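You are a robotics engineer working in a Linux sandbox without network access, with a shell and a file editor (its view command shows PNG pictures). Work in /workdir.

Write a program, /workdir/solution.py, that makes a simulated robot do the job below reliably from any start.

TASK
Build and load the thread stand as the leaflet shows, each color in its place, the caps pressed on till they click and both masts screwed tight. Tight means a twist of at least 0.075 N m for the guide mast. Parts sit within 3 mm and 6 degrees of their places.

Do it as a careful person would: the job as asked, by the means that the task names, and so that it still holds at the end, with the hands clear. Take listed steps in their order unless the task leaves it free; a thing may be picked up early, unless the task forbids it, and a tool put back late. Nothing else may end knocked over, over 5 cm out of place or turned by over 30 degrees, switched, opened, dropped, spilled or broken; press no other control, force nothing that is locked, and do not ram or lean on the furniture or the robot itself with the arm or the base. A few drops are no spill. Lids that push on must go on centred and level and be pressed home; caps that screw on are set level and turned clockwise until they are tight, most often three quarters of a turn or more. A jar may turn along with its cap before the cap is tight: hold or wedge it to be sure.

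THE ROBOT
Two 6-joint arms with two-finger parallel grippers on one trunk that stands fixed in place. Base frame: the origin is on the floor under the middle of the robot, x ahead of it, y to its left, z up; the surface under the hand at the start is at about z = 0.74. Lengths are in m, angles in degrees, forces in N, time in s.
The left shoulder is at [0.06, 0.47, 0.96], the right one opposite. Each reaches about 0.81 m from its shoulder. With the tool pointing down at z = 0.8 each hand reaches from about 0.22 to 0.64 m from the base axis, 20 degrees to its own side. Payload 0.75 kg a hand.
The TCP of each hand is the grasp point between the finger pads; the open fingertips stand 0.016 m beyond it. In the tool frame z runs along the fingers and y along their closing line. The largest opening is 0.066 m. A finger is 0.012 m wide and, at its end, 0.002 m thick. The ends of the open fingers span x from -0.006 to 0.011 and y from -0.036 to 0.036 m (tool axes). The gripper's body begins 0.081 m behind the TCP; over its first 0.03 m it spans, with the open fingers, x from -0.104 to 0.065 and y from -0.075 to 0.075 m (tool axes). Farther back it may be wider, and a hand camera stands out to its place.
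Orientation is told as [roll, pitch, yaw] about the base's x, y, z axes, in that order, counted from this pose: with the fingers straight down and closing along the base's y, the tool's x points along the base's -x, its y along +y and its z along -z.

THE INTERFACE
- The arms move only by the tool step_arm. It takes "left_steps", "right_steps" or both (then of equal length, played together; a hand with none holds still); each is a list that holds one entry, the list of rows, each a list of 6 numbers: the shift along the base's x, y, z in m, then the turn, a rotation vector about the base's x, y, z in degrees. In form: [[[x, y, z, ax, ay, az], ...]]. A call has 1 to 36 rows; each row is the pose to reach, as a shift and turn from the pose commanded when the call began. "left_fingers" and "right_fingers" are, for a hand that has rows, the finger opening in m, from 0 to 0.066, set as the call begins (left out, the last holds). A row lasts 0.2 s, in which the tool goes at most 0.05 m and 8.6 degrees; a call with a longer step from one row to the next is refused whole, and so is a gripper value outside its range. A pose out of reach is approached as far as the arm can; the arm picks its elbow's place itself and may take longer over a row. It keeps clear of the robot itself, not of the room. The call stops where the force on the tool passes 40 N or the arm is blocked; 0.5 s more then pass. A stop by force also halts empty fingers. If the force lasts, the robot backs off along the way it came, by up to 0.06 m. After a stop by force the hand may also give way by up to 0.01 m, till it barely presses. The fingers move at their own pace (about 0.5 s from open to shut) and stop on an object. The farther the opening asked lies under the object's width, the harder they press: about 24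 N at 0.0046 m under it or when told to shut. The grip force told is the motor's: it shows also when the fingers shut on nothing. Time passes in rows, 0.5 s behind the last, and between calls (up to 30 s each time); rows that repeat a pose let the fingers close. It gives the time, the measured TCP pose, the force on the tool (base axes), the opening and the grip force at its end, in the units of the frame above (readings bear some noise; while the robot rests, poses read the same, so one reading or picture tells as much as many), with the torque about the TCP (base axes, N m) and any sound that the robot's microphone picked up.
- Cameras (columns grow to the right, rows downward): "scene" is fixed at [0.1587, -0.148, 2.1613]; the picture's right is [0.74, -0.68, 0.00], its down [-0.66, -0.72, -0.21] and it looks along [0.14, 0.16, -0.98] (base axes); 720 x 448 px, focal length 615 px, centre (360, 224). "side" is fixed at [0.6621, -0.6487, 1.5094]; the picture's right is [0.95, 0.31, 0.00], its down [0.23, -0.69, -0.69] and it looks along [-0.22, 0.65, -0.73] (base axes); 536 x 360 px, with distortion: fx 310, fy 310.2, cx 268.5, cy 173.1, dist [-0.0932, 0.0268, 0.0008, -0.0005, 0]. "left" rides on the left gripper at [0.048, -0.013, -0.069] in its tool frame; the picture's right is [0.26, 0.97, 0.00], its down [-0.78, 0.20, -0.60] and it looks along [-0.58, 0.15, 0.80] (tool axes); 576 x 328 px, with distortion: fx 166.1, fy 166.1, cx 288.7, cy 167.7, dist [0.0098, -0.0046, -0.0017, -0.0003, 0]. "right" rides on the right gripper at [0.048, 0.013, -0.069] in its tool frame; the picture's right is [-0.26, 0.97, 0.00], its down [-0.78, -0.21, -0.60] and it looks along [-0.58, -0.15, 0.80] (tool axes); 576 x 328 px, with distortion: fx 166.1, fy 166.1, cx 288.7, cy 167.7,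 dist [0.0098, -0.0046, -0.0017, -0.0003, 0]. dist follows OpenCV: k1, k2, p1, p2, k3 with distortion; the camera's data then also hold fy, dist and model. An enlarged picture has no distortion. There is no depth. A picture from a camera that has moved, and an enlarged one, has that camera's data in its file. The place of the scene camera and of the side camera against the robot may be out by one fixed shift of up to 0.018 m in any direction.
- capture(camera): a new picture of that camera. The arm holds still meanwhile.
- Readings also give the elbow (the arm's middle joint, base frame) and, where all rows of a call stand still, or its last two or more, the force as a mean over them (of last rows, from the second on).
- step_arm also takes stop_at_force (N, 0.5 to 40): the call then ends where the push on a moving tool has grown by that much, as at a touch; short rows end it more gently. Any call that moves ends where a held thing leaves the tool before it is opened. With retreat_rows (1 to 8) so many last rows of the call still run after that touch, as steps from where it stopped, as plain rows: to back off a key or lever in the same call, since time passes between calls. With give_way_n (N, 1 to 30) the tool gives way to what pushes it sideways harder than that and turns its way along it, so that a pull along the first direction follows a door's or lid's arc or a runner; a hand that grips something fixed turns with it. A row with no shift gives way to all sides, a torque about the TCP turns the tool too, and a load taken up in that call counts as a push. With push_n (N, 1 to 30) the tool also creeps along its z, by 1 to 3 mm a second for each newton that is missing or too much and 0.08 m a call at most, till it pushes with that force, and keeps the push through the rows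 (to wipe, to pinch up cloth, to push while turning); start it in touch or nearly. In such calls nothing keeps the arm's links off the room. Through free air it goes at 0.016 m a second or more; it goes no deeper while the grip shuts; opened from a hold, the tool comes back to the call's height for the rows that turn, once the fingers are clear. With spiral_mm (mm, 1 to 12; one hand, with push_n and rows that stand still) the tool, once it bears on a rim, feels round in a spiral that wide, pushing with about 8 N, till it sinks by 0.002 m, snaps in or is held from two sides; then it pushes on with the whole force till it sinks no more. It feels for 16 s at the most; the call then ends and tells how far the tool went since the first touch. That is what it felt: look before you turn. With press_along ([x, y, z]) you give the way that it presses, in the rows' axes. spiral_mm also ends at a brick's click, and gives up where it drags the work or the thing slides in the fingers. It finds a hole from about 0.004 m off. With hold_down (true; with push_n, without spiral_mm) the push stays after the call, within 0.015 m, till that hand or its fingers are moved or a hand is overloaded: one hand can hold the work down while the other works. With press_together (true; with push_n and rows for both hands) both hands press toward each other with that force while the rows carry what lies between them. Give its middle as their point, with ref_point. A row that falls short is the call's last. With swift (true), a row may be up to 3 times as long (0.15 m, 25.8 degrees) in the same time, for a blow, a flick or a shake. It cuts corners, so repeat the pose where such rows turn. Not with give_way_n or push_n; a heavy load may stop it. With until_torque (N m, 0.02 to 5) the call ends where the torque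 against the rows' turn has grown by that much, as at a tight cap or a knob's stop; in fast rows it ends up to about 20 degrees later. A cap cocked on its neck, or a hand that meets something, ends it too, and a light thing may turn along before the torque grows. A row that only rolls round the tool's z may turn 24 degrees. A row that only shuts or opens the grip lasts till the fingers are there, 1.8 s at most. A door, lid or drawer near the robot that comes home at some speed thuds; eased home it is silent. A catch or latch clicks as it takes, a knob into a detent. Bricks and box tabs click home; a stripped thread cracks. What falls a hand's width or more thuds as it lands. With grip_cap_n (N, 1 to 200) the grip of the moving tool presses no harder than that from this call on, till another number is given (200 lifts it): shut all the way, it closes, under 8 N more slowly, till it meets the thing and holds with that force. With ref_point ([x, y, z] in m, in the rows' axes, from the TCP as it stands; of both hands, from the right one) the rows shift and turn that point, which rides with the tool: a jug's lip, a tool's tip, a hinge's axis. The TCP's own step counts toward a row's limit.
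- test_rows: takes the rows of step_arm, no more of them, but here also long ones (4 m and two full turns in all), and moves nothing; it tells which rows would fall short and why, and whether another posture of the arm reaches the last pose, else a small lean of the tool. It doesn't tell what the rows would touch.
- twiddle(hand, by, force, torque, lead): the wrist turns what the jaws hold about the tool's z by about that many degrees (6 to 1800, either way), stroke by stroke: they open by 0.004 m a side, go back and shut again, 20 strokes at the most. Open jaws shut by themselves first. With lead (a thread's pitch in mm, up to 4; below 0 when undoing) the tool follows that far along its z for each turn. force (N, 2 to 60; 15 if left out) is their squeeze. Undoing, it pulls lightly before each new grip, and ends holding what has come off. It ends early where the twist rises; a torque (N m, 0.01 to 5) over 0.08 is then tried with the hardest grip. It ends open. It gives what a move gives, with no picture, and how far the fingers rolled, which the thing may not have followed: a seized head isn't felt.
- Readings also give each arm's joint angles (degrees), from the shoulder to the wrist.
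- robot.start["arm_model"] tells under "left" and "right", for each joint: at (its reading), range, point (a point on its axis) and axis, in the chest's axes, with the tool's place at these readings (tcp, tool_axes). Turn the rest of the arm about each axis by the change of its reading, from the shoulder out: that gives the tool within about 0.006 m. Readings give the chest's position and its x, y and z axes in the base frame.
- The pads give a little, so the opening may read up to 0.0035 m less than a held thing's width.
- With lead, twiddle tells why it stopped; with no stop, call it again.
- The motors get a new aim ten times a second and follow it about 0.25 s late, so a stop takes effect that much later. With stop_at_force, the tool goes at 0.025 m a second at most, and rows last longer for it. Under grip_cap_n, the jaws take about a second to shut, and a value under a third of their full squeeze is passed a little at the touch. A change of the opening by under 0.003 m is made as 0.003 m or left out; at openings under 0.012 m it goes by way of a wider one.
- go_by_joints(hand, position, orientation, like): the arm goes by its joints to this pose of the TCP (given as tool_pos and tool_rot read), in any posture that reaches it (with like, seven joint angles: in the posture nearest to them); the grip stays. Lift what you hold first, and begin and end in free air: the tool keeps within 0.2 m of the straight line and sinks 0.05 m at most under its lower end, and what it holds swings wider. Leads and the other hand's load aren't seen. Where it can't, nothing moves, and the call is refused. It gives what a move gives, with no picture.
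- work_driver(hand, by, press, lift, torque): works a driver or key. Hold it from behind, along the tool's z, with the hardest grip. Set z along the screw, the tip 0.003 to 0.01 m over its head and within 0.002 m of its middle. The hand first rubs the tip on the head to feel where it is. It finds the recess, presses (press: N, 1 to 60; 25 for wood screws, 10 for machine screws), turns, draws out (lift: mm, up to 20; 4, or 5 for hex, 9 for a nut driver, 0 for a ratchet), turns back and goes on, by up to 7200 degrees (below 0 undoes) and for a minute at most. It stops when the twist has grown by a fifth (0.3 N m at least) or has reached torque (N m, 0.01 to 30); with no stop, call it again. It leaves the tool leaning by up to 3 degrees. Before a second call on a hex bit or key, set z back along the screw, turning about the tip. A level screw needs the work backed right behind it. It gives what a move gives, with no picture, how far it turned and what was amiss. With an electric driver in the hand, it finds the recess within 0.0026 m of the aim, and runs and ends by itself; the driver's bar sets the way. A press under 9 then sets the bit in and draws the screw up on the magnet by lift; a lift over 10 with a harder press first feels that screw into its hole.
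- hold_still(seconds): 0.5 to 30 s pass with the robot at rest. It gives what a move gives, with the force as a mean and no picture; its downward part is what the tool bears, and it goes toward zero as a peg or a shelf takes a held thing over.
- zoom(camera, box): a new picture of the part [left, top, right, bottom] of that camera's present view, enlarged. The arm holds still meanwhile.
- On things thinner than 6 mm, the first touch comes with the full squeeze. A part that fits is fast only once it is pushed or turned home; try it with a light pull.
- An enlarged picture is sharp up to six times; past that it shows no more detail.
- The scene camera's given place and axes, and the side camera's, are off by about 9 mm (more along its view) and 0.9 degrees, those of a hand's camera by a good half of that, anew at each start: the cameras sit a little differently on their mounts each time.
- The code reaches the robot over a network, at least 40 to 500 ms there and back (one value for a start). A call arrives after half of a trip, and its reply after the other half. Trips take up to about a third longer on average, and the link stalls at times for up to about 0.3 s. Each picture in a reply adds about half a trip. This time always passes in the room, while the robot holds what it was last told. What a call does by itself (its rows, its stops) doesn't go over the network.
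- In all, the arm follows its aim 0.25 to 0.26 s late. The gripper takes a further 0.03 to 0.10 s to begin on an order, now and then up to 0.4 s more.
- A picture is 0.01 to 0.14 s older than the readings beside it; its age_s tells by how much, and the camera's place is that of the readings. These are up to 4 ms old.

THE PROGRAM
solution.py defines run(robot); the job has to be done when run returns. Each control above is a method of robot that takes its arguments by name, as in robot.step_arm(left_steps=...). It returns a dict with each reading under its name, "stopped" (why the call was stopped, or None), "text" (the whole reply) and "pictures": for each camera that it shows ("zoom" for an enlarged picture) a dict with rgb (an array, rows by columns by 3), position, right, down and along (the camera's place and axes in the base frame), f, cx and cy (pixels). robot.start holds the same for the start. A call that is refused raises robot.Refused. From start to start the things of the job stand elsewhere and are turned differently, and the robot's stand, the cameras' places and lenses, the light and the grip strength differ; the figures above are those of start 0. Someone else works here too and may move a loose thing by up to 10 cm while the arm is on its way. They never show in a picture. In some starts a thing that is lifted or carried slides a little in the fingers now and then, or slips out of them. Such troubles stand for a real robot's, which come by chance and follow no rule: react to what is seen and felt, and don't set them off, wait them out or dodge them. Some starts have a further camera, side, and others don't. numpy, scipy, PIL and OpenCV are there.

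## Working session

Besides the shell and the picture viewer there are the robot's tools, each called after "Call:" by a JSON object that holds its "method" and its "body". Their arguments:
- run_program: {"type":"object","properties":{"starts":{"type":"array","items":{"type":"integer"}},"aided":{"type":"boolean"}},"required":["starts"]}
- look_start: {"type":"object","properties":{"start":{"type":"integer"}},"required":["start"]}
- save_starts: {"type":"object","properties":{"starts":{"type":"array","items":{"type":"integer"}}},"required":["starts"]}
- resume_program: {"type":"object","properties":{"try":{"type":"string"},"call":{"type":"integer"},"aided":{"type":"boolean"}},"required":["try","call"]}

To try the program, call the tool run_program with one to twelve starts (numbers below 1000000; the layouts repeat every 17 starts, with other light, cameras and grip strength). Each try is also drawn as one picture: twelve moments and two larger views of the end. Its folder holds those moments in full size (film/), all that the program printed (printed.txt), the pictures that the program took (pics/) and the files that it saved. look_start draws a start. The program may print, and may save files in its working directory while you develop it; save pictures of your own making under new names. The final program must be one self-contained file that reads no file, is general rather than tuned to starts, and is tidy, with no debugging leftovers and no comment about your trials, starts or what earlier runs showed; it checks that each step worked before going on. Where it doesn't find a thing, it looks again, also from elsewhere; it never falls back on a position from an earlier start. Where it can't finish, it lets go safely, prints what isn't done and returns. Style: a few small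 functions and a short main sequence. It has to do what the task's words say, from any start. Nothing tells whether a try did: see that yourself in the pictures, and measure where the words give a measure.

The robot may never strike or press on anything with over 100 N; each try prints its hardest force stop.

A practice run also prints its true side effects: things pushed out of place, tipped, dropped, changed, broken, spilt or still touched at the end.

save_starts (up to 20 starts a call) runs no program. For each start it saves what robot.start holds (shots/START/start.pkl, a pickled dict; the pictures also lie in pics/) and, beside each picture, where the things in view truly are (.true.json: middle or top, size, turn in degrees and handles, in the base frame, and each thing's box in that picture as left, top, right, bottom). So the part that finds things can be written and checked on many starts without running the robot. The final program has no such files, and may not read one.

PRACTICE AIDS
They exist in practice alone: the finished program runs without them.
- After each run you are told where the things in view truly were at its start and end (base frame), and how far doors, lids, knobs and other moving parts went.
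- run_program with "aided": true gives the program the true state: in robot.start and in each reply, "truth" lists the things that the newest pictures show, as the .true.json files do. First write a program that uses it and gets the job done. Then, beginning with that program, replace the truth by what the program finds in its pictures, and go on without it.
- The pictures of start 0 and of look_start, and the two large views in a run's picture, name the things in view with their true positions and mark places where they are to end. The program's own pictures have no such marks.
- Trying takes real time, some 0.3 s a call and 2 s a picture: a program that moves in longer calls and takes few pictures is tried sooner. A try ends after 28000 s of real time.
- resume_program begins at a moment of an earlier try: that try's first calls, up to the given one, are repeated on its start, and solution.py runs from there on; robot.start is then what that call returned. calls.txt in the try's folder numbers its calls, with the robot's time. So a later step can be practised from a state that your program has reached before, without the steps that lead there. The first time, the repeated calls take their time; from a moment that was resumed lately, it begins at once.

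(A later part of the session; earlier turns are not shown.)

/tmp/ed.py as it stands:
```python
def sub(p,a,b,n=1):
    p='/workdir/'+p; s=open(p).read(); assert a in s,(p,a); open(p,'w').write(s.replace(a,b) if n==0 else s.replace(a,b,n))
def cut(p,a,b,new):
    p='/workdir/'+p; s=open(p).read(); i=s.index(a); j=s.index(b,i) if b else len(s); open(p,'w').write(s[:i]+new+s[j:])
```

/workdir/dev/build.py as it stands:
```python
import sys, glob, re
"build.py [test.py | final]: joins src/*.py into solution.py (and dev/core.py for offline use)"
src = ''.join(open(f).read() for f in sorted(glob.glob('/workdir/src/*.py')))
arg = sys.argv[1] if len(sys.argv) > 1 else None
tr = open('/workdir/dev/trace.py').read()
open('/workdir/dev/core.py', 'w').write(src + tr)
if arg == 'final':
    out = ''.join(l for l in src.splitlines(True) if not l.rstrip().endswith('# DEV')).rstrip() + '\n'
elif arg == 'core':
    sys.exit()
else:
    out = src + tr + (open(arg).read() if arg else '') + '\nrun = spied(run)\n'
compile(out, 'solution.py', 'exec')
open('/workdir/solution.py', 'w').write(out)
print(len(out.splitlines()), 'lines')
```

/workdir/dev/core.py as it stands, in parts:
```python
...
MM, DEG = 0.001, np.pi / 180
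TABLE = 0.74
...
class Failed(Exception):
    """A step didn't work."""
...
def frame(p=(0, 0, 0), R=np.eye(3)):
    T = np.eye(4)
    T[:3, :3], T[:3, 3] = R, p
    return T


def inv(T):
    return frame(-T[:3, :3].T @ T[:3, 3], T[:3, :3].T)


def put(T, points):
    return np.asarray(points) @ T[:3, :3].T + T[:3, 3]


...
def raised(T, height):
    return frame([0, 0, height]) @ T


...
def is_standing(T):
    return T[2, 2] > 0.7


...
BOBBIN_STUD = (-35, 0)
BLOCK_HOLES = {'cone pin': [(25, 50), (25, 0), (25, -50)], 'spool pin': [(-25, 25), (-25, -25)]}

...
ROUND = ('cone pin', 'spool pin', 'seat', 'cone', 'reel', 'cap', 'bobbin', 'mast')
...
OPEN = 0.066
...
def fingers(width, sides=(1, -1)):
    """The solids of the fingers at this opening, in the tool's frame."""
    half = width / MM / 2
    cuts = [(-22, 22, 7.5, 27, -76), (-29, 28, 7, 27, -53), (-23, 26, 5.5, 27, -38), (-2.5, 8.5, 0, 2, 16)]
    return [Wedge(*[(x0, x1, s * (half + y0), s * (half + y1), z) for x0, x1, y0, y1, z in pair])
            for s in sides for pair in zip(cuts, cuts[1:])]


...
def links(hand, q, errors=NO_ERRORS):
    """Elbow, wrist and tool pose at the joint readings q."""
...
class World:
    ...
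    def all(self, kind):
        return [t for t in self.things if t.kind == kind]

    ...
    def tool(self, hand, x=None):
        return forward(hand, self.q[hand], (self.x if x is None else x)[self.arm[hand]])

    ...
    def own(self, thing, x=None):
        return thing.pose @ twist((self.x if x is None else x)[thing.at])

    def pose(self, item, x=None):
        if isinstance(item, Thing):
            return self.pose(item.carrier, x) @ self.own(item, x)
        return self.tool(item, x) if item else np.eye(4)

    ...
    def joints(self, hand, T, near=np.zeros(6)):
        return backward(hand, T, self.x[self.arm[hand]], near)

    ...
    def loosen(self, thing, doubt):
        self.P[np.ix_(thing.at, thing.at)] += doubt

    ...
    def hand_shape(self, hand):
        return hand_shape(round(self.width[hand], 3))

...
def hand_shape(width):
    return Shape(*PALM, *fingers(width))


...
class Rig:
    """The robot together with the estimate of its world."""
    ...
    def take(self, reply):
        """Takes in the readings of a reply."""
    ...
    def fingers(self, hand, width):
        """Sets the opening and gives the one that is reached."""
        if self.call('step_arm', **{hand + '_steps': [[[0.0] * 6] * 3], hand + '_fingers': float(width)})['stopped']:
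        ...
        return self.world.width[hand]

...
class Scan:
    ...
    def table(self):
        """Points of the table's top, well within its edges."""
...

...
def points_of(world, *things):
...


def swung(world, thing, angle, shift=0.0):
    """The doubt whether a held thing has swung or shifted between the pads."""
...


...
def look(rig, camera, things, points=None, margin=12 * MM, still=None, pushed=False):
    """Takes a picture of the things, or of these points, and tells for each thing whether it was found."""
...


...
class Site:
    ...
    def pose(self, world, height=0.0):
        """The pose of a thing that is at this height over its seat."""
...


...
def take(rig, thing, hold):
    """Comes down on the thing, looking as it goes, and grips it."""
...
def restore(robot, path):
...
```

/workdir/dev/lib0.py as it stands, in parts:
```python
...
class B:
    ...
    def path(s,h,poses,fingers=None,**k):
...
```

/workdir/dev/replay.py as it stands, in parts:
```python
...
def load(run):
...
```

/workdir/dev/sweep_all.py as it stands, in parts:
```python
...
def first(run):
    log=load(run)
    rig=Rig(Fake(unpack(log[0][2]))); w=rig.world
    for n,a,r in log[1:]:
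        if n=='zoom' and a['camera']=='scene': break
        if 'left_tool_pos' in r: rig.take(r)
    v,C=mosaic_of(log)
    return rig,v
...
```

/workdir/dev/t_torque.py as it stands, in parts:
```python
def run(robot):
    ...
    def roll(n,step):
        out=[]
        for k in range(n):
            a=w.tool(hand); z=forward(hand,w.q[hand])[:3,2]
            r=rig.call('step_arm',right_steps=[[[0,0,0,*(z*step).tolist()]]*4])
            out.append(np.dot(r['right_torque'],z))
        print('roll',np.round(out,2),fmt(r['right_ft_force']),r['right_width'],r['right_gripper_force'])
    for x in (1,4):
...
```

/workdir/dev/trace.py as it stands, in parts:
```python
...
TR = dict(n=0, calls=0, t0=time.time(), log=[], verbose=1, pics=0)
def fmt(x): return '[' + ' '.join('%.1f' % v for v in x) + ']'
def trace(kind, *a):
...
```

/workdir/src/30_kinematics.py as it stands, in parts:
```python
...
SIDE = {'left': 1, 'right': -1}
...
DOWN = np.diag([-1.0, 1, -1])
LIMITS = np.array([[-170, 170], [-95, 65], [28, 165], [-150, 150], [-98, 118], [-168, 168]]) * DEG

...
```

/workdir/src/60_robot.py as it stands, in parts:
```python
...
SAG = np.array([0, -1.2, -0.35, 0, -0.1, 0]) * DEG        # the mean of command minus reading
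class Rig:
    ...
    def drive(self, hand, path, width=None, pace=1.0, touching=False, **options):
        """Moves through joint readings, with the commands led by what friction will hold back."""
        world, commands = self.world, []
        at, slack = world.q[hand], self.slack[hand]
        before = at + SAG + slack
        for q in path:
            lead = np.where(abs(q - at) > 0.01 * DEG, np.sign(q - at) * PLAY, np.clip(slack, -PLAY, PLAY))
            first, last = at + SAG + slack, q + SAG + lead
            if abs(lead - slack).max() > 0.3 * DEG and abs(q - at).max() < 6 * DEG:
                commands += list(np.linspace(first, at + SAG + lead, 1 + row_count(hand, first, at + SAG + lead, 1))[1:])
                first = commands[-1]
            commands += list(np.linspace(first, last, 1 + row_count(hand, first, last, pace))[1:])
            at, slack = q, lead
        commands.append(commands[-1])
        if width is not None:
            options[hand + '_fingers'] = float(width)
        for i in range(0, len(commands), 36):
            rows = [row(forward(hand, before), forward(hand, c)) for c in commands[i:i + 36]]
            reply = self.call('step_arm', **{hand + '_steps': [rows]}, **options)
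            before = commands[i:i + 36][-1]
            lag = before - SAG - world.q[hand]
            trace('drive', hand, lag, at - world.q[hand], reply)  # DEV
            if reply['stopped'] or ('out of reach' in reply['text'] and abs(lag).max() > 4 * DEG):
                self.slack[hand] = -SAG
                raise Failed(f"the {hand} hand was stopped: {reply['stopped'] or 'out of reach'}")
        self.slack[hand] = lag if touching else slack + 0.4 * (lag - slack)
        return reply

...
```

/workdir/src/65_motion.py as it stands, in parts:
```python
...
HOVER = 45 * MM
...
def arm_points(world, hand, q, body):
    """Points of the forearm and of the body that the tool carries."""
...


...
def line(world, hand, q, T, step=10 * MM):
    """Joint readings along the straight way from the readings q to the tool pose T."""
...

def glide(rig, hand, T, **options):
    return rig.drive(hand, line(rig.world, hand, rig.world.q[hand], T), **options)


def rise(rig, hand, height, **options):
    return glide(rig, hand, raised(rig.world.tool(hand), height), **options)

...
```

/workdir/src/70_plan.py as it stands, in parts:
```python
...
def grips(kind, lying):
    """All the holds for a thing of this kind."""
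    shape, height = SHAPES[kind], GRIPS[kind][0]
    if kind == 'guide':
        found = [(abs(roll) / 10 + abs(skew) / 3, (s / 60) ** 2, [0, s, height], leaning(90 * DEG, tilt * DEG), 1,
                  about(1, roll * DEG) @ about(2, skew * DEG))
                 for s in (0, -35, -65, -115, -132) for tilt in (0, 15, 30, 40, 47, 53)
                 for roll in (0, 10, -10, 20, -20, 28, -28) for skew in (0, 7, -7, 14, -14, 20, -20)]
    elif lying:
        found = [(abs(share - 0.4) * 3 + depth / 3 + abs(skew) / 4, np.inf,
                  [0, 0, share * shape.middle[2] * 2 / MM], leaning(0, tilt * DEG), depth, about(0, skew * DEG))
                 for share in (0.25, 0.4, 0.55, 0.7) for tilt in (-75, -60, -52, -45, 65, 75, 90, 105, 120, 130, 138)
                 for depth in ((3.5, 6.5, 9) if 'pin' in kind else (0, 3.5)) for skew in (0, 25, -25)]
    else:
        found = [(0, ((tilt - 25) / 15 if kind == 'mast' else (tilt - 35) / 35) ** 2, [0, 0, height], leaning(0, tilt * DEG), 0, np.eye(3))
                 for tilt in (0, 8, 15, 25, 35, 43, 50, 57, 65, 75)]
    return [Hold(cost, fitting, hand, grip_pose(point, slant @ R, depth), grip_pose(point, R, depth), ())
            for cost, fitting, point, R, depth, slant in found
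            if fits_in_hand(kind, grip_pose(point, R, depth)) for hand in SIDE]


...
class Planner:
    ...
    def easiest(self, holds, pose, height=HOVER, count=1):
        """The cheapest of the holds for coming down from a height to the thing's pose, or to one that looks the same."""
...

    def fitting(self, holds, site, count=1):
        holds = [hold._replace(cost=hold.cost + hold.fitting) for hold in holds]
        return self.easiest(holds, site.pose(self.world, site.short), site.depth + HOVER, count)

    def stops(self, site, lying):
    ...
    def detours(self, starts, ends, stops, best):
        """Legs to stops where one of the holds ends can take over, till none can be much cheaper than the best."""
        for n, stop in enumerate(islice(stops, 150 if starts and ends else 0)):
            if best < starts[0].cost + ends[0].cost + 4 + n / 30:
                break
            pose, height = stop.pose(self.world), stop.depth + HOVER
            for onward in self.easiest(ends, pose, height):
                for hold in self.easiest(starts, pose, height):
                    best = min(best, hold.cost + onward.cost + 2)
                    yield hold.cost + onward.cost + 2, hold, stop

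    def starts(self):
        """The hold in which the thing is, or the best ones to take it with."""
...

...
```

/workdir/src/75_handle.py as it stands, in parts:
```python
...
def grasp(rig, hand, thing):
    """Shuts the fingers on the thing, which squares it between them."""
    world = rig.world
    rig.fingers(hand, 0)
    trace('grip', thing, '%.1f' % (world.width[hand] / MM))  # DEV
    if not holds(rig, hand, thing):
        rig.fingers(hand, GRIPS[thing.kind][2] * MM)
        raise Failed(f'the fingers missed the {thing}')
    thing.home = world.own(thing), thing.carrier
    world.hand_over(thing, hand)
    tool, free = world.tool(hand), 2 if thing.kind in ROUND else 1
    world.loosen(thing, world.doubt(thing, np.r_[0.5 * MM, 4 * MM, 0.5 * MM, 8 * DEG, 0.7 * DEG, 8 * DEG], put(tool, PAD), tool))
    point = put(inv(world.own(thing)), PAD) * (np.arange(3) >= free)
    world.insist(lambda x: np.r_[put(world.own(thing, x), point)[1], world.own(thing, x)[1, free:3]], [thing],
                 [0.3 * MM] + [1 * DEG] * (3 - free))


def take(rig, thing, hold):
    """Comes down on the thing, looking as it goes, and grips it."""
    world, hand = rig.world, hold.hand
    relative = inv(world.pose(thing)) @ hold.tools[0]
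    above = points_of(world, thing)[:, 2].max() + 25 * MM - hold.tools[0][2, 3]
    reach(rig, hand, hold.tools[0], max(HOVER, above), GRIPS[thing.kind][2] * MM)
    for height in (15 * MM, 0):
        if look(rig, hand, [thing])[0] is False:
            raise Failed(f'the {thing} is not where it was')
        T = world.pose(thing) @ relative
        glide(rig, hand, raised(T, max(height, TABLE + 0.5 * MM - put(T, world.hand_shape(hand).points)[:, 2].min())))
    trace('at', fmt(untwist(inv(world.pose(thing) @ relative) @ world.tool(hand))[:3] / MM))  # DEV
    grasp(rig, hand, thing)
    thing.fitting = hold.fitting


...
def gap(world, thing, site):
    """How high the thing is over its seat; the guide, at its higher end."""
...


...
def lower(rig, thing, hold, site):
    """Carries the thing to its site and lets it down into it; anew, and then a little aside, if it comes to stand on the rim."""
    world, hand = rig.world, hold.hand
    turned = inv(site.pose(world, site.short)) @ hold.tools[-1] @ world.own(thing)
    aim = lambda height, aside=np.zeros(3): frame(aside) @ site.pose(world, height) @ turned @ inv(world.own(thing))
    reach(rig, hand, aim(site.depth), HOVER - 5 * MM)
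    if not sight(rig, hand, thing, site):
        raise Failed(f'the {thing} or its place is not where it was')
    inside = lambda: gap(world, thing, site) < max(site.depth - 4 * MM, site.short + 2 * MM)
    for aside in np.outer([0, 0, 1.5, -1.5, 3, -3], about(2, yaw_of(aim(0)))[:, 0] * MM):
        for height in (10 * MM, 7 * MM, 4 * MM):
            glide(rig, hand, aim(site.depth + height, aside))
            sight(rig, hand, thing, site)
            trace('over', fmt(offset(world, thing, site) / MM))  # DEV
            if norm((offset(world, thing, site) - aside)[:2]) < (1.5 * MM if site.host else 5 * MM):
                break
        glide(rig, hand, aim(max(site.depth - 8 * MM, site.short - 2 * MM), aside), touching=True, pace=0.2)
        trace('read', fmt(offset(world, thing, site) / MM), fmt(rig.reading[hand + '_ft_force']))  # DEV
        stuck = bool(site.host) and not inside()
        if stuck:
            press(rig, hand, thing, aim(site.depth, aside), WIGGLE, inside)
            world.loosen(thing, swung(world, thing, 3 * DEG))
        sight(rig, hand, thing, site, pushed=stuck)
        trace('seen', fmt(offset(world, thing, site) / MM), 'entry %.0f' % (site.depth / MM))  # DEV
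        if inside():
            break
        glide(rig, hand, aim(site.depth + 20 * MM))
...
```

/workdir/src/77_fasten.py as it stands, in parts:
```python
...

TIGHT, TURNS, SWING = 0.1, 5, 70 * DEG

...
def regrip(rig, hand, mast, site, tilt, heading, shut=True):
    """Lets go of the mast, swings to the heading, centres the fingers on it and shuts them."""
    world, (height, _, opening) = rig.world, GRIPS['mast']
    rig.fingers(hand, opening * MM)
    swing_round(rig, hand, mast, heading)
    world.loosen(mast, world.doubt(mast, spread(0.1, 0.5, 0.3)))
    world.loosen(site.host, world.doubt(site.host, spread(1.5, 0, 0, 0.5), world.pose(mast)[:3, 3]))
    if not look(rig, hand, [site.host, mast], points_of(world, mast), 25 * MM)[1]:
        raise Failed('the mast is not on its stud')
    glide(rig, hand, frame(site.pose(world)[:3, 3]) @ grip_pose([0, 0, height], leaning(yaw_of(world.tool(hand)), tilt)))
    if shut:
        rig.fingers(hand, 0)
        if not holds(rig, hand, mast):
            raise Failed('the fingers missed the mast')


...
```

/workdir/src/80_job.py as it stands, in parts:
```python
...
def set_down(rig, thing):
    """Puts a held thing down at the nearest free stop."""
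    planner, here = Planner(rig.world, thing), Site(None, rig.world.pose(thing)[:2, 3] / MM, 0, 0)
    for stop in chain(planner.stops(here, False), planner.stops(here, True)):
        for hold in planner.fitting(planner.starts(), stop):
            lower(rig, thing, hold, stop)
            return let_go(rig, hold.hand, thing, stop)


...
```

```bash
cd /workdir && grep -h "^   see" runs/039_*/trace.txt | awk '{k=$5; n=substr($6,2)+0; sh=$8; if(n<30 && n>0 && sh>0.35){c[$4" "k" "int(n/6)*6]++}} END{for(x in c) print x, c[x]}' | sort | tr '\n' ';'; echo; n=$(grep -n "does not go in" runs/039_start95/trace.txt | cut -d: -f1); sed -n "$((n-150)),$((n+3))p" runs/039_start95/trace.txt | grep -v "see.* base\|press" | sed -n '/== leg mast/,$p' | cut -c1-110 | head -64
```

```text
l base 12 167;l base 18 32;l base 24 26;l base 6 40;l cone_pin 12 26;l cone_pin 18 30;l cone_pin 24 11;l cone_pin 6 11;l mast 12 1;l mast 6 1;l seat 12 10;l seat 18 8;l seat 24 9;l spool_pin 12 13;l spool_pin 18 16;l spool_pin 24 6;l spool_pin 6 1;r base 12 41;r base 18 47;r base 24 25;r base 6 12;r cone_pin 12 5;r cone_pin 18 27;r cone_pin 24 7;r cone_pin 6 9;r mast 12 6;r mast 18 4;r seat 12 1;r seat 18 1;r seat 24 2;r seat 6 1;r spool_pin 12 5;r spool_pin 18 14;r spool_pin 24 15;r spool_pin 6 1;s mast 12 3;s mast 18 4;s mast 24 1;
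#492 == leg mast right cost 9.1 stop  t817
   see 386 #494 r mast n153 sh 0.68 sur 1.1 d[1.3 -0.8 -0.7] r[-0.5 -0.1 -0.1]
   see 387 #496 r mast n138 sh 0.79 sur 0.6 d[0.5 -0.2 -0.2] r[-0.2 -0.1 -0.0]
#497 at [-0.7 0.3 -0.7]
#498 grip mast 12.6
   see 388 #500 r mast n132 sh 0.61 sur 1.9 d[1.2 -0.7 -0.3] r[-1.4 -0.8 0.4]
#500 == leg mast right cost 1.4 stop held t834
#502 swung right [0.1 -0.9 0.4 -0.4 -0.6 0.4]
   see 389 #504 r mast n129 sh 0.63 sur 0.8 d[0.1 0.1 -0.0] r[-0.1 0.2 -0.9]
   see 390 #506 r mast n129 sh 0.64 sur 0.6 d[0.1 0.0 -0.2] r[-0.1 0.3 -0.2]
#506 over [1.0 -1.4 7.6]
#507 read [0.2 0.3 -1.2] [-4.6 -9.4 4.9]
   rethink mast d[-0.2 -0.2 -0.3] r[-0.6 1.4 -1.5] sh 0.57 -> 0.61 merit x1.12
   see 391 #508 r mast n129 sh 0.57 sur 1.0 d[0.2 0.0 0.2] r[0.1 -0.5 0.5]
#508 seen [0.3 0.3 -1.2] entry 0
   see 392 #511 r mast n143 sh 0.86 sur 1.1 d[-1.3 0.3 -1.0] r[-0.1 -0.6 0.1]
#511 left mast [-0.8 0.2 -2.0] tilt [-1.1 -0.4]
#511 == leg mast left cost 0.3 goal  t862
#513 swung right [-0.1 -0.2 0.3 -0.7 0.5 1.0]
   see 393 #516 l mast n161 sh 0.71 sur 3.0 d[-2.3 0.2 1.8] r[-0.2 0.9 -0.6]
   see 394 #518 l mast n165 sh 0.75 sur 0.6 d[-0.2 -0.0 0.4] r[-0.0 0.0 -0.2]
#519 at [-0.0 0.2 1.2]
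#520 grip mast 12.6
   see 395 #522 l mast n150 sh 0.82 sur 0.6 d[-0.2 -0.1 -0.1] r[0.1 0.3 -0.1]
#522 == leg mast left cost 0.1 goal held t883
   see 398 #525 l mast n150 sh 0.80 sur 0.7 d[0.0 0.1 -0.0] r[0.2 0.1 -0.0]
   see 401 #528 l mast n150 sh 0.79 sur 0.7 d[0.1 0.1 -0.1] r[0.2 0.1 0.1]
#528 over [0.1 0.7 23.7]
#529 read [-0.7 0.3 6.1] [3.0 -1.2 3.4]
   see 404 #531 l mast n150 sh 0.81 sur 1.0 d[0.3 -0.5 0.1] r[-0.2 -0.1 -0.1]
#531 seen [-0.5 -0.0 6.3] entry 14
   see 406 #535 l mast n146 sh 0.75 sur 0.9 d[-0.1 -0.2 -1.5] r[0.0 0.7 -0.0]
#538 stroke 210 gap [-0.6 -0.1 5.5] base [459.6 -60.2]
   see 408 #541 l mast n146 sh 0.78 sur 0.6 d[-0.2 -0.2 -1.1] r[0.0 0.3 -0.0]
#544 stroke 349 gap [-0.6 -0.2 4.9] base [459.2 -60.4]
   see 410 #547 l mast n142 sh 0.82 sur 1.2 d[0.6 -0.0 -2.5] r[0.0 -0.1 0.0]
#550 stroke 489 gap [-0.6 -0.2 3.7] base [459.7 -60.1]
   see 412 #553 l mast n146 sh 0.73 sur 0.6 d[-0.5 -0.1 0.1] r[0.0 0.5 -0.0]
#556 stroke 629 gap [-0.6 -0.3 3.6] base [458.9 -60.2]
   see 414 #559 l mast n150 sh 0.76 sur 0.3 d[-0.2 -0.1 -0.1] r[-0.1 -0.2 -0.0]
#562 stroke 769 gap [-0.6 -0.3 3.5] base [458.4 -60.0]
   see 416 #565 l mast n146 sh 0.75 sur 0.3 d[-0.1 -0.0 -0.6] r[0.0 0.1 -0.0]
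#568 stroke 909 gap [-0.5 -0.3 3.1] base [458.4 -59.9]
   see 418 #571 l mast n147 sh 0.77 sur 0.4 d[-0.2 0.0 -0.5] r[-0.0 0.1 0.0]
#574 stroke 1049 gap [-0.6 -0.3 2.7] base [458.5 -59.5]
   see 420 #577 l mast n148 sh 0.78 sur 0.4 d[-0.3 -0.0 -0.4] r[-0.0 0.0 0.0]
#580 stroke 1190 gap [-0.6 -0.4 2.4] base [458.1 -59.4]
   see 422 #583 l mast n147 sh 0.76 sur 0.4 d[-0.1 -0.0 -0.7] r[0.0 0.0 0.0]
#586 stroke 1330 gap [-0.5 -0.4 1.9] base [458.1 -59.3]
   see 424 #589 l mast n145 sh 0.75 sur 0.3 d[-0.1 0.0 -0.6] r[-0.0 0.1 0.0]
#592 stroke 1470 gap [-0.5 -0.4 1.5] base [458.2 -59.0]
   see 426 #595 l mast n147 sh 0.76 sur 0.4 d[-0.0 -0.1 -0.7] r[-0.0 -0.0 -0.0]
#598 stroke 1610 gap [-0.5 -0.4 1.1] base [457.9 -59.1]
   see 428 #601 l mast n146 sh 0.74 sur 0.3 d[0.1 -0.1 -0.4] r[0.1 0.0 -0.0]
#604 stroke 1750 gap [-0.5 -0.4 0.8] base [458.1 -59.1]
   see 430 #607 l mast n144 sh 0.77 sur 0.1 d[-0.0 -0.0 -0.1] r[0.0 0.1 0.0]
#610 stroke 1890 gap [-0.5 -0.5 0.7] base [458.2 -59.0]
   see 432 #613 l mast n142 sh 0.77 sur 1.2 d[-0.0 0.8 1.1] r[0.7 -0.2 0.0]
   see 434 #623 l mast n150 sh 0.77 sur 0.7 d[0.5 0.1 -0.8] r[0.2 -0.0 -0.0]
#629 twists [0.13, 0.06, 0.14, 0.16, 0.16] [0.06, 0.0, -0.06, 0.05, 0.04] 1131.2
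   see 437 #633 l mast n159 sh 0.82 sur 0.5 d[-0.3 0.0 -0.0] r[0.3 0.1 0.0]
#633 left mast [-0.1 -0.1 0.0] tilt [0.1 -0.1]
#633 == leg mast right cost 4.1 stop  t1134
   see 438 #636 r mast n114 sh 0.83 sur 0.9 d[0.6 0.4 0.7] r[0.0 0.1 0.0]
```

```bash
cd /workdir && sed -n '/#633 == leg mast right/,$p' runs/039_start95/trace.txt | grep -v "see.* base\|press" | cut -c1-120 | head -52
```

```text
#633 == leg mast right cost 4.1 stop  t1134
   see 438 #636 r mast n114 sh 0.83 sur 0.9 d[0.6 0.4 0.7] r[0.0 0.1 0.0]
   see 439 #638 r mast n125 sh 0.82 sur 0.3 d[0.1 0.2 0.2] r[-0.0 0.0 -0.0]
#639 at [0.0 -0.4 -0.2]
#640 grip mast 12.6
   see 440 #642 r mast n127 sh 0.80 sur 1.2 d[0.7 0.1 1.1] r[0.2 -0.1 -0.1]
#642 == leg mast right cost 1.7 stop held t1153
#644 swung right [-0.2 -0.5 -0.1 -0.6 -0.6 0.5]
   see 441 #646 r mast n128 sh 0.70 sur 1.6 d[1.4 -0.2 2.4] r[-0.0 -0.7 0.2] MOVED 5
   see 442 #648 r mast n126 sh 0.75 sur 1.2 d[-0.1 -0.0 1.9] r[0.1 0.3 2.2]
#648 over [-0.6 -0.7 9.8]
#649 read [3.2 0.5 4.6] [-7.6 -0.6 11.0]
   see 443 #650 r mast n126 sh 0.72 sur 1.9 d[-1.6 0.5 -0.8] r[0.3 1.1 1.6] MOVED 7
#650 seen [2.0 -0.7 4.0] entry 0
   see 444 #653 r mast n127 sh 0.74 sur 1.1 d[-0.6 0.2 1.0] r[0.2 0.4 -2.3]
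#653 over [-0.7 0.7 13.0]
#654 read [-0.1 -0.2 4.6] [-8.0 1.1 10.6]
   see 445 #655 r mast n125 sh 0.72 sur 1.3 d[-1.6 0.4 0.8] r[0.3 1.0 -1.8]
#655 seen [-0.5 -0.6 5.1] entry 0
   see 446 #658 r mast n125 sh 0.72 sur 1.1 d[-1.5 0.2 1.0] r[0.2 1.0 -1.4]
#658 over [0.4 0.9 13.4]
#659 read [2.8 3.0 5.7] [-9.7 -0.6 11.0]
   see 447 #660 r mast n127 sh 0.74 sur 2.9 d[-2.2 0.7 -1.4] r[0.4 1.3 -3.5] MOVED 16
#660 seen [1.2 1.4 4.6] entry 0
   see 448 #663 r mast n128 sh 0.81 sur 1.8 d[-0.9 0.3 1.1] r[0.2 0.5 -3.4]
#663 over [-0.5 -2.8 13.8]
#664 read [1.0 0.5 5.4] [-8.9 1.3 12.0]
   see 449 #665 r mast n128 sh 0.73 sur 2.4 d[-2.8 0.4 0.0] r[0.2 1.7 -1.9] MOVED 17
#665 seen [-0.3 -1.4 5.3] entry 0
   see 450 #668 r mast n130 sh 0.76 sur 1.4 d[-1.1 0.2 1.5] r[0.1 0.7 -1.6]
#668 over [2.1 2.3 13.0]
#669 TEXT ['the right forearm leant on something, up to 32 N']
#669 read [3.6 4.1 6.9] [-14.6 1.3 13.8]
   see 451 #670 r mast n131 sh 0.77 sur 1.0 d[-1.2 0.0 1.4] r[0.1 0.8 -0.8]
#670 seen [3.3 3.7 7.9] entry 0
#671 TEXT ['the right forearm leant on something, up to 31 N']
   see 452 #673 r mast n130 sh 0.77 sur 1.1 d[-1.0 -0.0 1.9] r[0.0 0.7 -0.3]
#673 over [-1.8 -1.9 13.1]
#674 TEXT ['the right forearm leant on something, up to 31 N']
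#674 read [3.2 -2.7 10.9] [-15.5 1.9 15.6]
   see 453 #675 r mast n131 sh 0.76 sur 1.0 d[-0.9 -0.0 1.5] r[0.0 0.6 -0.3]
#675 seen [3.1 -3.0 11.7] entry 0
#676 TEXT ['the right forearm leant on something, up to 31 N']
Trying again, as the mast does not go in.
#679 swung right [0.1 0.2 0.2 -0.3 0.5 0.4]
   see 455 #689 s guide n220 sh 1.00 sur 0.0 d[-0.0 0.0 0.0] r[0.0 0.0 0.0]
   see 456 #689 s block n158 sh 0.72 sur 1.1 d[0.7 -2.2 -3.3] r[0.0 -0.1 0.3]
#691 == leg mast right cost 0.9 stop held t1239
   see 458 #695 r mast n131 sh 0.80 sur 1.3 d[-1.1 -0.1 0.8] r[-0.1 0.8 0.1]
   rethink mast d[1.6 -0.1 0.7] r[0.0 -0.3 -0.6] sh 0.67 -> 0.70 merit x1.07
   see 459 #697 r mast n130 sh 0.67 sur 1.0 d[-0.4 -0.1 0.7] r[-0.0 0.5 -0.0]
#697 over [-1.5 -1.9 9.4]
```

```bash
cd /workdir && grep -H "TEXT" runs/03[789]_*/trace.txt | grep -v "heard: snap" | sed 's/runs.//; s/.trace.txt//' | cut -c1-170 | head -40; cat > /tmp/p95.py <<'E'
import sys; sys.path.insert(0,'/workdir/dev')
from replay import *
log=load('039_start95')
for i in (647,649,669,674,698,699):
    n,a,r=log[i]
    if n!='zoom': print(i,r['right_joint angles'],r['right_tool_pos'],r['right_tool_rot'],r['right_elbow'])
rig,_=restore(None,'/workdir/runs/039_start95/ck_masts.pkl'); w=rig.world
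for t in w.things:
    if t.kind in('block','base','guide','mast'): print(t.kind,np.round(w.pose(t)[:3,3],3))
rig.take(log[669][2]); print(links('right',w.q['right'],w.x[w.arm['right']]))
for i in (680,690):
    print([ (j,log[j][1].get('camera')) for j in range(i,i+3)])
E
python /tmp/p95.py; ls runs/039_start95/film
```

```text
037_start57:#79 TEXT ['stops so far: 1, the hardest at 40 N', 'stopped in row 17 (right hand): the force on the tool passed its limit at 40 N (the readings are from after
037_start57:#80 TEXT ['stops so far: 1, the hardest at 40 N']
037_start57:#81 TEXT ['stops so far: 1, the hardest at 40 N']
037_start57:#91 TEXT ['stops so far: 1, the hardest at 40 N']
037_start57:#93 TEXT ['stops so far: 1, the hardest at 40 N']
037_start57:#94 TEXT ['stops so far: 1, the hardest at 40 N']
037_start57:#104 TEXT ['stops so far: 1, the hardest at 40 N']
037_start57:#106 TEXT ['stops so far: 1, the hardest at 40 N']
037_start57:#107 TEXT ['stops so far: 1, the hardest at 40 N']
037_start57:#117 TEXT ['stops so far: 1, the hardest at 40 N']
037_start57:#119 TEXT ['stops so far: 1, the hardest at 40 N']
037_start57:#120 TEXT ['stops so far: 1, the hardest at 40 N']
037_start57:#130 TEXT ['stops so far: 1, the hardest at 40 N']
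037_start57:#132 TEXT ['stops so far: 1, the hardest at 40 N']
037_start57:#133 TEXT ['stops so far: 1, the hardest at 40 N']
037_start57:#143 TEXT ['stops so far: 1, the hardest at 40 N']
037_start57:#145 TEXT ['stops so far: 1, the hardest at 40 N']
037_start57:#146 TEXT ['stops so far: 1, the hardest at 40 N']
037_start57:#156 TEXT ['stops so far: 1, the hardest at 40 N']
037_start57:#158 TEXT ['stops so far: 1, the hardest at 40 N']
037_start57:#159 TEXT ['stops so far: 1, the hardest at 40 N']
037_start57:#169 TEXT ['stops so far: 1, the hardest at 40 N']
037_start57:#171 TEXT ['stops so far: 1, the hardest at 40 N']
037_start57:#172 TEXT ['stops so far: 1, the hardest at 40 N']
037_start57:#182 TEXT ['stops so far: 1, the hardest at 40 N']
037_start57:#184 TEXT ['stops so far: 1, the hardest at 40 N']
037_start57:#185 TEXT ['stops so far: 1, the hardest at 40 N']
037_start57:#195 TEXT ['stops so far: 1, the hardest at 40 N']
037_start57:#197 TEXT ['stops so far: 1, the hardest at 40 N']
037_start57:#198 TEXT ['stops so far: 1, the hardest at 40 N']
037_start57:#208 TEXT ['stops so far: 1, the hardest at 40 N']
037_start57:#210 TEXT ['stops so far: 1, the hardest at 40 N']
037_start57:#211 TEXT ['stops so far: 1, the hardest at 40 N']
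037_start57:#221 TEXT ['stops so far: 1, the hardest at 40 N']
037_start57:#223 TEXT ['stops so far: 1, the hardest at 40 N']
037_start57:#224 TEXT ['stops so far: 1, the hardest at 40 N']
037_start57:#234 TEXT ['stops so far: 1, the hardest at 40 N']
037_start57:#236 TEXT ['stops so far: 1, the hardest at 40 N']
037_start57:#237 TEXT ['stops so far: 1, the hardest at 40 N']
037_start57:#247 TEXT ['stops so far: 1, the hardest at 40 N']
647 [-1.2, 58.1, 0.0, 98.2, -48.3, -90.4, 20.4] [0.5908, -0.3318, 0.8477] [172.0, -74.0, -122.0] [0.346, -0.4761, 1.0682]
649 [-0.4, 59.7, 0.0, 97.8, -45.4, -91.6, 18.4] [0.5923, -0.332, 0.842] [173.8, -72.7, -125.8] [0.349, -0.472, 1.0601]
669 [-2.0, 65.9, 0.0, 86.2, -54.1, -98.0, 24.7] [0.5934, -0.3287, 0.8414] [179.0, -66.7, -120.2] [0.3581, -0.481, 1.0281]
674 [-2.9, 66.1, 0.0, 85.8, -55.0, -98.9, 24.8] [0.5924, -0.3352, 0.8433] [-179.8, -66.2, -121.0] [0.3579, -0.485, 1.027]
698 [22.3, 52.4, 0.0, 66.3, -17.9, 57.8, 93.2] [0.5918, -0.3084, 0.7596] [3.2, -15.5, -62.3] [0.3141, -0.3661, 1.0959]
base [ 0.46 -0.06  0.74]
guide [ 0.6  -0.05  0.75]
block [ 0.44 -0.33  0.74]
mast [ 0.67 -0.14  0.75]
mast [ 0.65 -0.31  0.76]
(array([ 0.36, -0.48,  1.03]), array([ 0.5 , -0.48,  0.76]), array([[ 0.2 , -0.88,  0.44,  0.59],
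       [ 0.3 ,  0.48,  0.82, -0.32],
       [-0.93, -0.03,  0.36,  0.84],
       [ 0.  ,  0.  ,  0.  ,  1.  ]]))
[(680, None), (681, 'scene'), (682, 'scene')]
[(690, None), (691, 'left'), (692, None)]
00_0s.png
01_68s.png
02_131s.png
03_190s.png
04_272s.png
05_376s.png
06_594s.png
07_818s.png
08_1014s.png
09_1186s.png
10_1466s.png
11_1637s.png
```

```bash
cd /workdir && cp -r src /tmp/src_bak3 && cat > /tmp/e2.py <<'E'
exec(open('/tmp/ed.py').read())
sub('src/30_kinematics.py', "[-95, 65]", "[-95, 68.5]")
sub('src/65_motion.py', '''def glide(rig, hand, T, **options):
    return rig.drive(hand, line(rig.world, hand, rig.world.q[hand], T), **options)
''', '''def glide(rig, hand, T, **options):
    """Goes straight to the tool pose, or as far over it as keeps arm and hand off the table."""
    world, q = rig.world, rig.world.q[hand]
    lowest = arm_points(world, hand, world.joints(hand, T, q), world.hand_shape(hand).points)[:, 2].min()
    return rig.drive(hand, line(world, hand, q, raised(T, max(0, TABLE + 0.5 * MM - lowest))), **options)
''')
sub('src/75_handle.py', '''        T = world.pose(thing) @ relative
        glide(rig, hand, raised(T, max(height, TABLE + 0.5 * MM - put(T, world.hand_shape(hand).points)[:, 2].min())))
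''', '''        glide(rig, hand, raised(world.pose(thing) @ relative, height))
''')
sub('src/75_handle.py', '''    turned = inv(site.pose(world, site.short)) @ hold.tools[-1] @ world.own(thing)
''', '''    turned = frame(R=(inv(site.pose(world)) @ hold.tools[-1] @ world.own(thing))[:3, :3])
''')
sub('src/75_handle.py', '''    inside = lambda: gap(world, thing, site) < max(site.depth - 4 * MM, site.short + 2 * MM)
''', '''    inside = lambda: gap(world, thing, site) < (max(site.depth - 4 * MM, site.short + 2 * MM) if site.host else 8 * MM)
    stroke = (12 if thing.kind == 'guide' else 8) * MM
''')
sub('src/75_handle.py', "max(site.depth - 8 * MM, site.short - 2 * MM)", "max(site.depth - stroke, site.short - 2 * MM)")
sub('src/75_handle.py', "stuck = bool(site.host) and not inside()", "stuck = not inside()")
sub('src/70_plan.py', '''    def fitting(self, holds, site, count=1):
        holds = [hold._replace(cost=hold.cost + hold.fitting) for hold in holds]
        return self.easiest(holds, site.pose(self.world, site.short), site.depth + HOVER, count)
''', '''    def putting(self, holds, site, count=1):
        """The cheapest of the holds for putting the thing down; one that is held low may be let go just over the table."""
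        spare = 5 * MM * (self.thing.carrier in SIDE and not site.host)
        return self.easiest(holds, site.pose(self.world, site.short + spare), site.depth + HOVER, count)

    def fitting(self, holds, site, count=1):
        """The same for the thing's goal, where some holds do better than others."""
        return self.putting([hold._replace(cost=hold.cost + hold.fitting) for hold in holds], site, count)
''')
sub('src/70_plan.py', '''            pose, height = stop.pose(self.world), stop.depth + HOVER
            for onward in self.easiest(ends, pose, height):
                for hold in self.easiest(starts, pose, height):
''', '''            for onward in self.easiest(ends, stop.pose(self.world), stop.depth + HOVER):
                for hold in self.putting(starts, stop):
''')
sub('src/70_plan.py', "(s / 60) ** 2, [0, s, height]", "(s / 60) ** 2 + (tilt / 40) ** 4, [0, s, height]")
sub('src/80_job.py', "for hold in planner.fitting(planner.starts(), stop):", "for hold in planner.putting(planner.starts(), stop):")
sub('src/77_fasten.py', "if not look(rig, hand, [site.host, mast], points_of(world, mast), 25 * MM)[1]:", "if not look(rig, hand, [mast, site.host], points_of(world, mast), 25 * MM, still=site.host)[0]:")
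sub('src/77_fasten.py', "0.1, 5, 70 * DEG", "0.1, 6, 70 * DEG")
sub('src/60_robot.py', '''            if reply['stopped'] or ('out of reach' in reply['text'] and abs(lag).max() > 4 * DEG):
                self.slack[hand] = -SAG
                raise Failed(f"the {hand} hand was stopped: {reply['stopped'] or 'out of reach'}")
''', '''            if reply['stopped'] or 'leant' in reply['text'] or ('out of reach' in reply['text'] and abs(lag).max() > 4 * DEG):
                self.slack[hand] = -SAG
                raise Failed(f"the {hand} arm was held up ({reply['stopped'] or 'it fell short'})")
''')
E
python /tmp/e2.py && python dev/build.py && (python dev/plan_all.py 0 1 2 3 4 5 6 7 8 > /tmp/pa1.txt & python dev/plan_all.py 9 10 11 12 13 14 15 16 > /tmp/pa2.txt; wait); cat /tmp/pa1.txt /tmp/pa2.txt | sed 's/ [cs][etn][LR][^ ]*//g; s/ rl[^ ]*//g'
```

```text
1929 lines
0 8s mtR75@70:2r7>L25@105:0 mtR65@70:1>R25@105:0 geL40@-133:4r10>L15@-35:1
1 11s mtR75@96:2>L25@105:0 mtR65@70:1>R25@105:0 geR30@-116:7
2 9s mtR75@70:1>L25@105:0 mtR65@70:1>R25@105:0 geR40@-133:4r-10>L15@-65:2
3 10s mtR-60@122:3>L25@105:0 mtR75@70:1>R25@105:0 geL40@-116:7
4 9s mtR90@70:1r-7>L25@105:0 mtR65@70:1>R25@105:0 geL30@-116:7r10
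5 10s mtR-45@70:2r-7>L25@105:0 mtR75@70:2>R25@105:0 geR30@-36:3
6 9s mtR75@96:3r7>L25@105:0 mtR75@70:1r7>R25@105:0 geR30@-116:6
7 7s mtR75@70:1>L25@105:0 mtR-45@70:2r-7>R25@105:0 geR30@-116:7r-10
8 11s mtR65@70:2>L25@105:0 mtR65@70:1>R25@105:0 geR30@-66:4
9 10s mtR-45@70:2r-7>L25@105:0 mtR65@70:1>R25@105:0 geR40@-66:5
10 9s mtR75@71:5r22>L25@105:0 mtR90@70:3r-7>R25@105:0 geR30@-66:5r-10
11 8s mtR90@70:2r15>L25@105:0 mtR65@70:0>R25@105:0 geL30@-116:8r10
12 8s mtR90@70:5r-30>L25@105:0 mtR75@70:1>R25@105:0 geR30@-116:7r-10
13 9s mtR75@70:1>L25@105:0 mtR130@41:7r-30>R75@70:1r7>R25@105:0 geR30@-116:10r-20
14 11s mtR75@70:1>R35@105:1 mtR75@70:1>R25@105:0 geR30@-132:5r-10>R15@-35:2
15 11s mtR-60@122:3>L25@105:0 mtR75@70:1>R25@105:0 geR15@-132:3r-10>R15@-65:2
16 17s mtR130@44:4(6s)>L75@70:1>L35@105:1 mtR75@70:1>R25@105:0 geR30@-116:16r-20
```

```bash
cd /workdir && n=$(grep -n "Trying again" runs/039_start101/trace.txt | head -1 | cut -d: -f1); sed -n "$((n-10)),\$p" runs/039_start101/trace.txt | grep -v "see.* \(base\|block\|guide\|mast\|reel\|cap\|bobbin\|seat\|cone_pin\) \|drive #" | cut -c1-125 | head -90
```

```text
#216 left seat [-0.1 -0.1 0.5] tilt [0.0 -0.2]
#216 == leg blue cone right cost 0.8 goal  t395
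   see 155 #219 r cone n267 sh 0.76 sur 2.0 d[0.1 -0.2 -1.4] r[0.1 0.0 1.9]
   see 156 #221 r cone n265 sh 0.76 sur 0.9 d[-0.2 -0.1 -0.5] r[0.0 0.1 0.2]
#222 at [-0.4 -0.6 1.0]
#223 grip blue cone 35.7
#224 TEXT ['stopped in row 6 (right hand): the held thing left the tool; the commanded pose is now the measured one']
Trying again, as the right hand was stopped: stopped in row 6 (right hand): the held thing left the tool; the commanded pose 
   see 162 #237 s cone n120 sh 0.68 sur 0.7 d[0.0 -0.2 -1.6] r[0.0 -0.1 1.0]
   see 163 #237 s cone n125 sh 0.55 sur 1.1 d[-0.5 -0.1 1.6] r[-0.1 0.1 -0.0]
#237 scan cone |137,51,63L,63L
   see 169 #237 s cone n130 sh 0.81 sur 0.7 d[0.4 0.0 -0.9] r[0.0 -0.6 0.0]
   see 171 #242 l cone n226 sh 0.83 sur 1.6 d[-0.8 0.5 1.2] r[-0.0 0.5 -1.1]
#242 == leg blue cone right cost 0.7 goal  t443
   see 172 #245 r cone n266 sh 0.77 sur 1.0 d[0.3 0.0 -1.0] r[0.1 0.1 -0.2]
   see 173 #247 r cone n263 sh 0.73 sur 1.5 d[-0.3 -0.4 -0.7] r[-0.1 0.2 2.7]
#248 at [-1.4 0.3 0.3]
#249 grip blue cone 34.4
   see 174 #251 r cone n258 sh 0.75 sur 0.4 d[0.0 -0.3 -0.5] r[-0.2 -0.0 -0.1]
#251 == leg blue cone right cost 0.3 goal held t464
   see 179 #254 r cone n198 sh 0.69 sur 0.8 d[0.1 0.1 -0.4] r[-0.2 0.3 -1.0]
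   see 184 #257 r cone n224 sh 0.73 sur 0.7 d[-0.0 0.1 -0.2] r[-0.1 0.2 -1.7]
#257 over [0.5 -1.1 83.2]
#258 read [0.0 0.1 65.9] [3.6 2.8 4.5]
   see 189 #260 r cone n247 sh 0.70 sur 0.5 d[-0.1 -0.0 0.0] r[0.0 0.0 -1.6]
#260 seen [0.0 0.2 65.8] entry 73
#261 down [1.3 -0.5 0.6] [3.5 2.0 5.1]
   see 194 #265 r cone n200 sh 0.74 sur 2.3 d[-0.2 -1.3 1.1] r[-0.9 0.8 -0.0]
#265 left blue cone [0.0 -0.7 0.4] tilt [0.8 0.6]
#265 == leg yellow cone left cost 0.4 stop  t486
#268 swung left [0.1 -0.8 0.6 -0.3 -0.9 0.2]
   see 195 #270 l cone n216 sh 0.72 sur 0.6 d[-0.0 0.1 -0.3] r[0.1 0.1 -0.4]
   see 196 #272 l cone n148 sh 0.61 sur 1.0 d[0.0 -0.1 -0.5] r[0.1 -0.0 -0.5]
#273 at [0.2 0.6 0.5]
#274 grip yellow cone 33.8
   see 197 #276 l cone n171 sh 0.68 sur 1.0 d[1.0 -0.6 -0.1] r[-0.1 -0.4 1.3]
#276 == leg yellow cone left cost 0.3 stop held t508
   see 198 #278 l cone n172 sh 0.69 sur 1.2 d[-0.1 0.1 0.1] r[0.4 0.8 -2.0]
   see 199 #280 l cone n172 sh 0.63 sur 0.4 d[0.1 0.0 -0.0] r[0.1 0.2 0.7]
#280 over [-0.2 -0.0 9.4]
#281 read [0.3 -0.9 -0.9] [-3.8 6.6 6.4]
   see 200 #282 l cone n173 sh 0.65 sur 0.8 d[-0.2 0.2 0.0] r[0.4 0.5 0.2]
#282 seen [0.3 -0.8 -0.9] entry 0
   see 201 #285 l cone n203 sh 0.58 sur 0.4 d[-0.1 0.3 -0.1] r[0.4 0.1 -0.3]
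#285 left yellow cone [0.3 -0.6 -1.0] tilt [-0.0 -0.1]
#285 == leg yellow cone right cost 0.7 goal  t523
#287 swung left [0.2 0.2 -0.5 0.3 0.9 -0.1]
   see 202 #290 r cone n268 sh 0.76 sur 0.8 d[0.2 -0.0 0.8] r[-0.1 -0.2 -0.8]
   see 203 #292 r cone n265 sh 0.73 sur 0.5 d[-0.3 0.1 -0.1] r[-0.0 0.1 0.1]
#293 at [-1.2 -0.1 0.1]
#294 grip yellow cone 34.2
   see 204 #296 r cone n257 sh 0.77 sur 0.9 d[0.5 0.7 -0.3] r[0.1 0.1 -1.3]
#296 == leg yellow cone right cost 0.4 goal held t545
#297 TEXT ['stopped in row 7 (right hand): the held thing left the tool; the commanded pose is now the measured one']
Trying again, as the right hand was stopped: stopped in row 7 (right hand): the held thing left the tool; the commanded pose 
   see 210 #309 s cone n120 sh 0.68 sur 1.1 d[0.9 0.3 -2.1] r[0.1 -0.1 4.1]
#309 scan cone |81,67,114L,62L,57L
#309 scan cone |81,67,114L,62L,57L
   see 216 #309 s cone n115 sh 0.66 sur 0.8 d[-1.9 -0.4 -0.2] r[-0.7 -0.4 -0.0]
   see 218 #313 r cone n194 sh 0.64 sur 1.0 d[2.8 -0.5 -0.5] r[0.1 -0.6 0.0]
#313 == leg yellow cone right cost 2.7 stop  t570
   see 219 #315 r cone n199 sh 0.61 sur 0.7 d[0.2 -0.2 0.0] r[-0.1 -0.2 -0.0]
   see 220 #317 r cone n205 sh 0.70 sur 1.3 d[0.6 0.1 -0.0] r[-0.3 0.2 -0.0]
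#318 at [1.4 -1.4 -0.3]
#319 grip yellow cone 37.2
   see 221 #321 r cone n197 sh 0.52 sur 6.2 d[-2.6 2.1 -1.0] r[5.3 4.7 -1.8] MOVED 25
#321 == leg yellow cone right cost 0.9 stop held t584
   see 222 #323 r cone n198 sh 0.52 sur 6.2 d[-2.7 2.1 -1.0] r[5.2 4.6 0.3] MOVED 24
Trying again, as the yellow cone or its place is not where it was.
   see 228 #334 s cone n120 sh 0.68 sur 1.5 d[1.5 0.3 -3.3] r[0.0 -0.2 3.0]
#336 == leg yellow cone right cost 2.2 stop held t607
   see 235 #339 r cone n201 sh 0.44 sur 5.2 d[-3.2 1.2 -2.1] r[2.4 5.4 -0.1] MOVED 22
   see 236 #341 r cone n201 sh 0.66 sur 4.4 d[-2.2 1.4 -0.6] r[1.5 2.7 -3.9] MOVED 153
#341 over [-1.8 -0.5 10.9]
#342 read [0.3 0.8 -1.4] [-12.3 -14.4 4.1]
   see 237 #343 r cone n202 sh 0.61 sur 1.0 d[-0.0 0.1 -0.3] r[-0.0 -0.2 -0.5]
#343 seen [0.4 0.9 -1.4] entry 0
   see 238 #346 r cone n188 sh 0.60 sur 1.6 d[2.1 5.0 -0.3] r[1.1 -0.7 0.0] MOVED 15
#346 left yellow cone [5.4 -1.1 -2.0] tilt [-26.2 -50.7]
#346 == leg yellow cone right cost 2.0 stop  t633
   see 239 #348 r cone n200 sh 0.56 sur 0.7 d[-0.5 -0.4 -0.7] r[-0.0 0.2 0.1]
   see 240 #350 r cone n186 sh 0.43 sur 0.2 d[-0.1 0.0 0.3] r[0.1 0.0 0.0]
   see 241 #350 r cone n186 sh 0.43 sur 0.2 d[-0.1 0.0 0.3] r[0.1 0.0 0.0]
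Trying again, as the yellow cone is not where it was.
   see 247 #360 s cone n119 sh 0.70 sur 1.3 d[1.2 0.2 -2.8] r[0.1 -0.2 3.5]
   see 248 #360 s cone n98 sh 0.59 sur 0.7 d[-0.0 0.4 0.6] r[0.5 -0.3 -0.0]
   see 255 #364 r cone n211 sh 0.76 sur 1.6 d[-0.9 0.8 -0.2] r[0.0 0.4 0.2]
#364 == leg yellow cone right cost 2.0 stop  t660
   see 256 #366 r cone n256 sh 0.76 sur 1.0 d[-0.2 0.1 0.5] r[0.1 0.2 0.1]
   see 257 #368 r cone n268 sh 0.76 sur 0.7 d[0.1 -0.5 0.2] r[-0.0 0.1 0.0]
```

```bash
cd /workdir && cat > /tmp/e3.py <<'E'
exec(open('/tmp/ed.py').read())
sub('src/75_handle.py', '''    tool, free = world.tool(hand), 2 if thing.kind in ROUND else 1
''', '''    tool, free = world.tool(hand), 2 if thing.kind in ROUND else 1
    if not is_standing(world.pose(thing)):
        world.loosen(thing, swung(world, thing, 3 * DEG, 1 * MM))
''')
sub('dev/trace.py', "> 4500", "> 6500")
E
python /tmp/e3.py; cat > dev/t_drop.py <<'E'

# ---- deliberate drops
_lower, _drive, _bring = lower, Rig.drive, bring
DR = {}
def lower(rig, thing, hold, site):
    if 'rng' not in DR:
        DR['rng'] = rng = np.random.default_rng(int(abs(sum(rig.robot.start['left_tool_pos']) + sum(rig.robot.start['right_ft_force'])) * 1e4))
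        kinds = ['cone pin', 'seat', 'cone', 'spool pin', 'reel', 'cap', 'bobbin', 'mast', 'guide']
        p = np.array(DROP_P, float)
        DR['plan'] = list(rng.choice(kinds, DROP_N, replace=False, p=p / p.sum()))
    rng = DR['rng']
    if thing.kind in DR['plan'] and rng.random() < 1.01 / sum(not t.done for t in rig.world.all(thing.kind)):
        DR['plan'].remove(thing.kind); DR['armed'] = thing
    return _lower(rig, thing, hold, site)
def drive(rig, hand, path, *a, **k):
    thing = DR.get('armed')
    if thing is None or thing.carrier != hand: return _drive(rig, hand, path, *a, **k)
    DR['armed'] = None; corners = [rig.world.q[hand], *path]
    dense = np.vstack([np.linspace(a, b, 2 + int(abs(b - a).max() / (2 * DEG)))[1:] for a, b in zip(corners, corners[1:])])
    n = max(1, int(DR['rng'].uniform(0, 0.9) * len(dense)))
    _drive(rig, hand, [*dense[:n:3], dense[n - 1]])
    print('DROP', thing, 'at', fmt(put(rig.world.pose(thing), thing.shape.middle) / MM), 'call', TR['calls'])
    _drive(rig, hand, [dense[min(n + 2, len(dense) - 1)]], min(OPEN, rig.world.width[hand] + 0.03))
    rig.fingers(hand, 0)
    raise Failed('it was dropped')
Rig.drive = drive
def bring(rig, thing, site, fasten=None):
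    try: _bring(rig, thing, site, fasten)
    except Failed as e:
        if thing.kind in ('cone pin', 'spool pin', 'mast', 'guide') or thing.carrier in SIDE: raise
        print('SKIP', thing, e)
DROP_P, DROP_N = [1.3, 1, 1, 1.3, 1, 1, 0.8, 0.8, 0.4], 3
E
python dev/build.py dev/t_drop.py
```

```text
1963 lines
```

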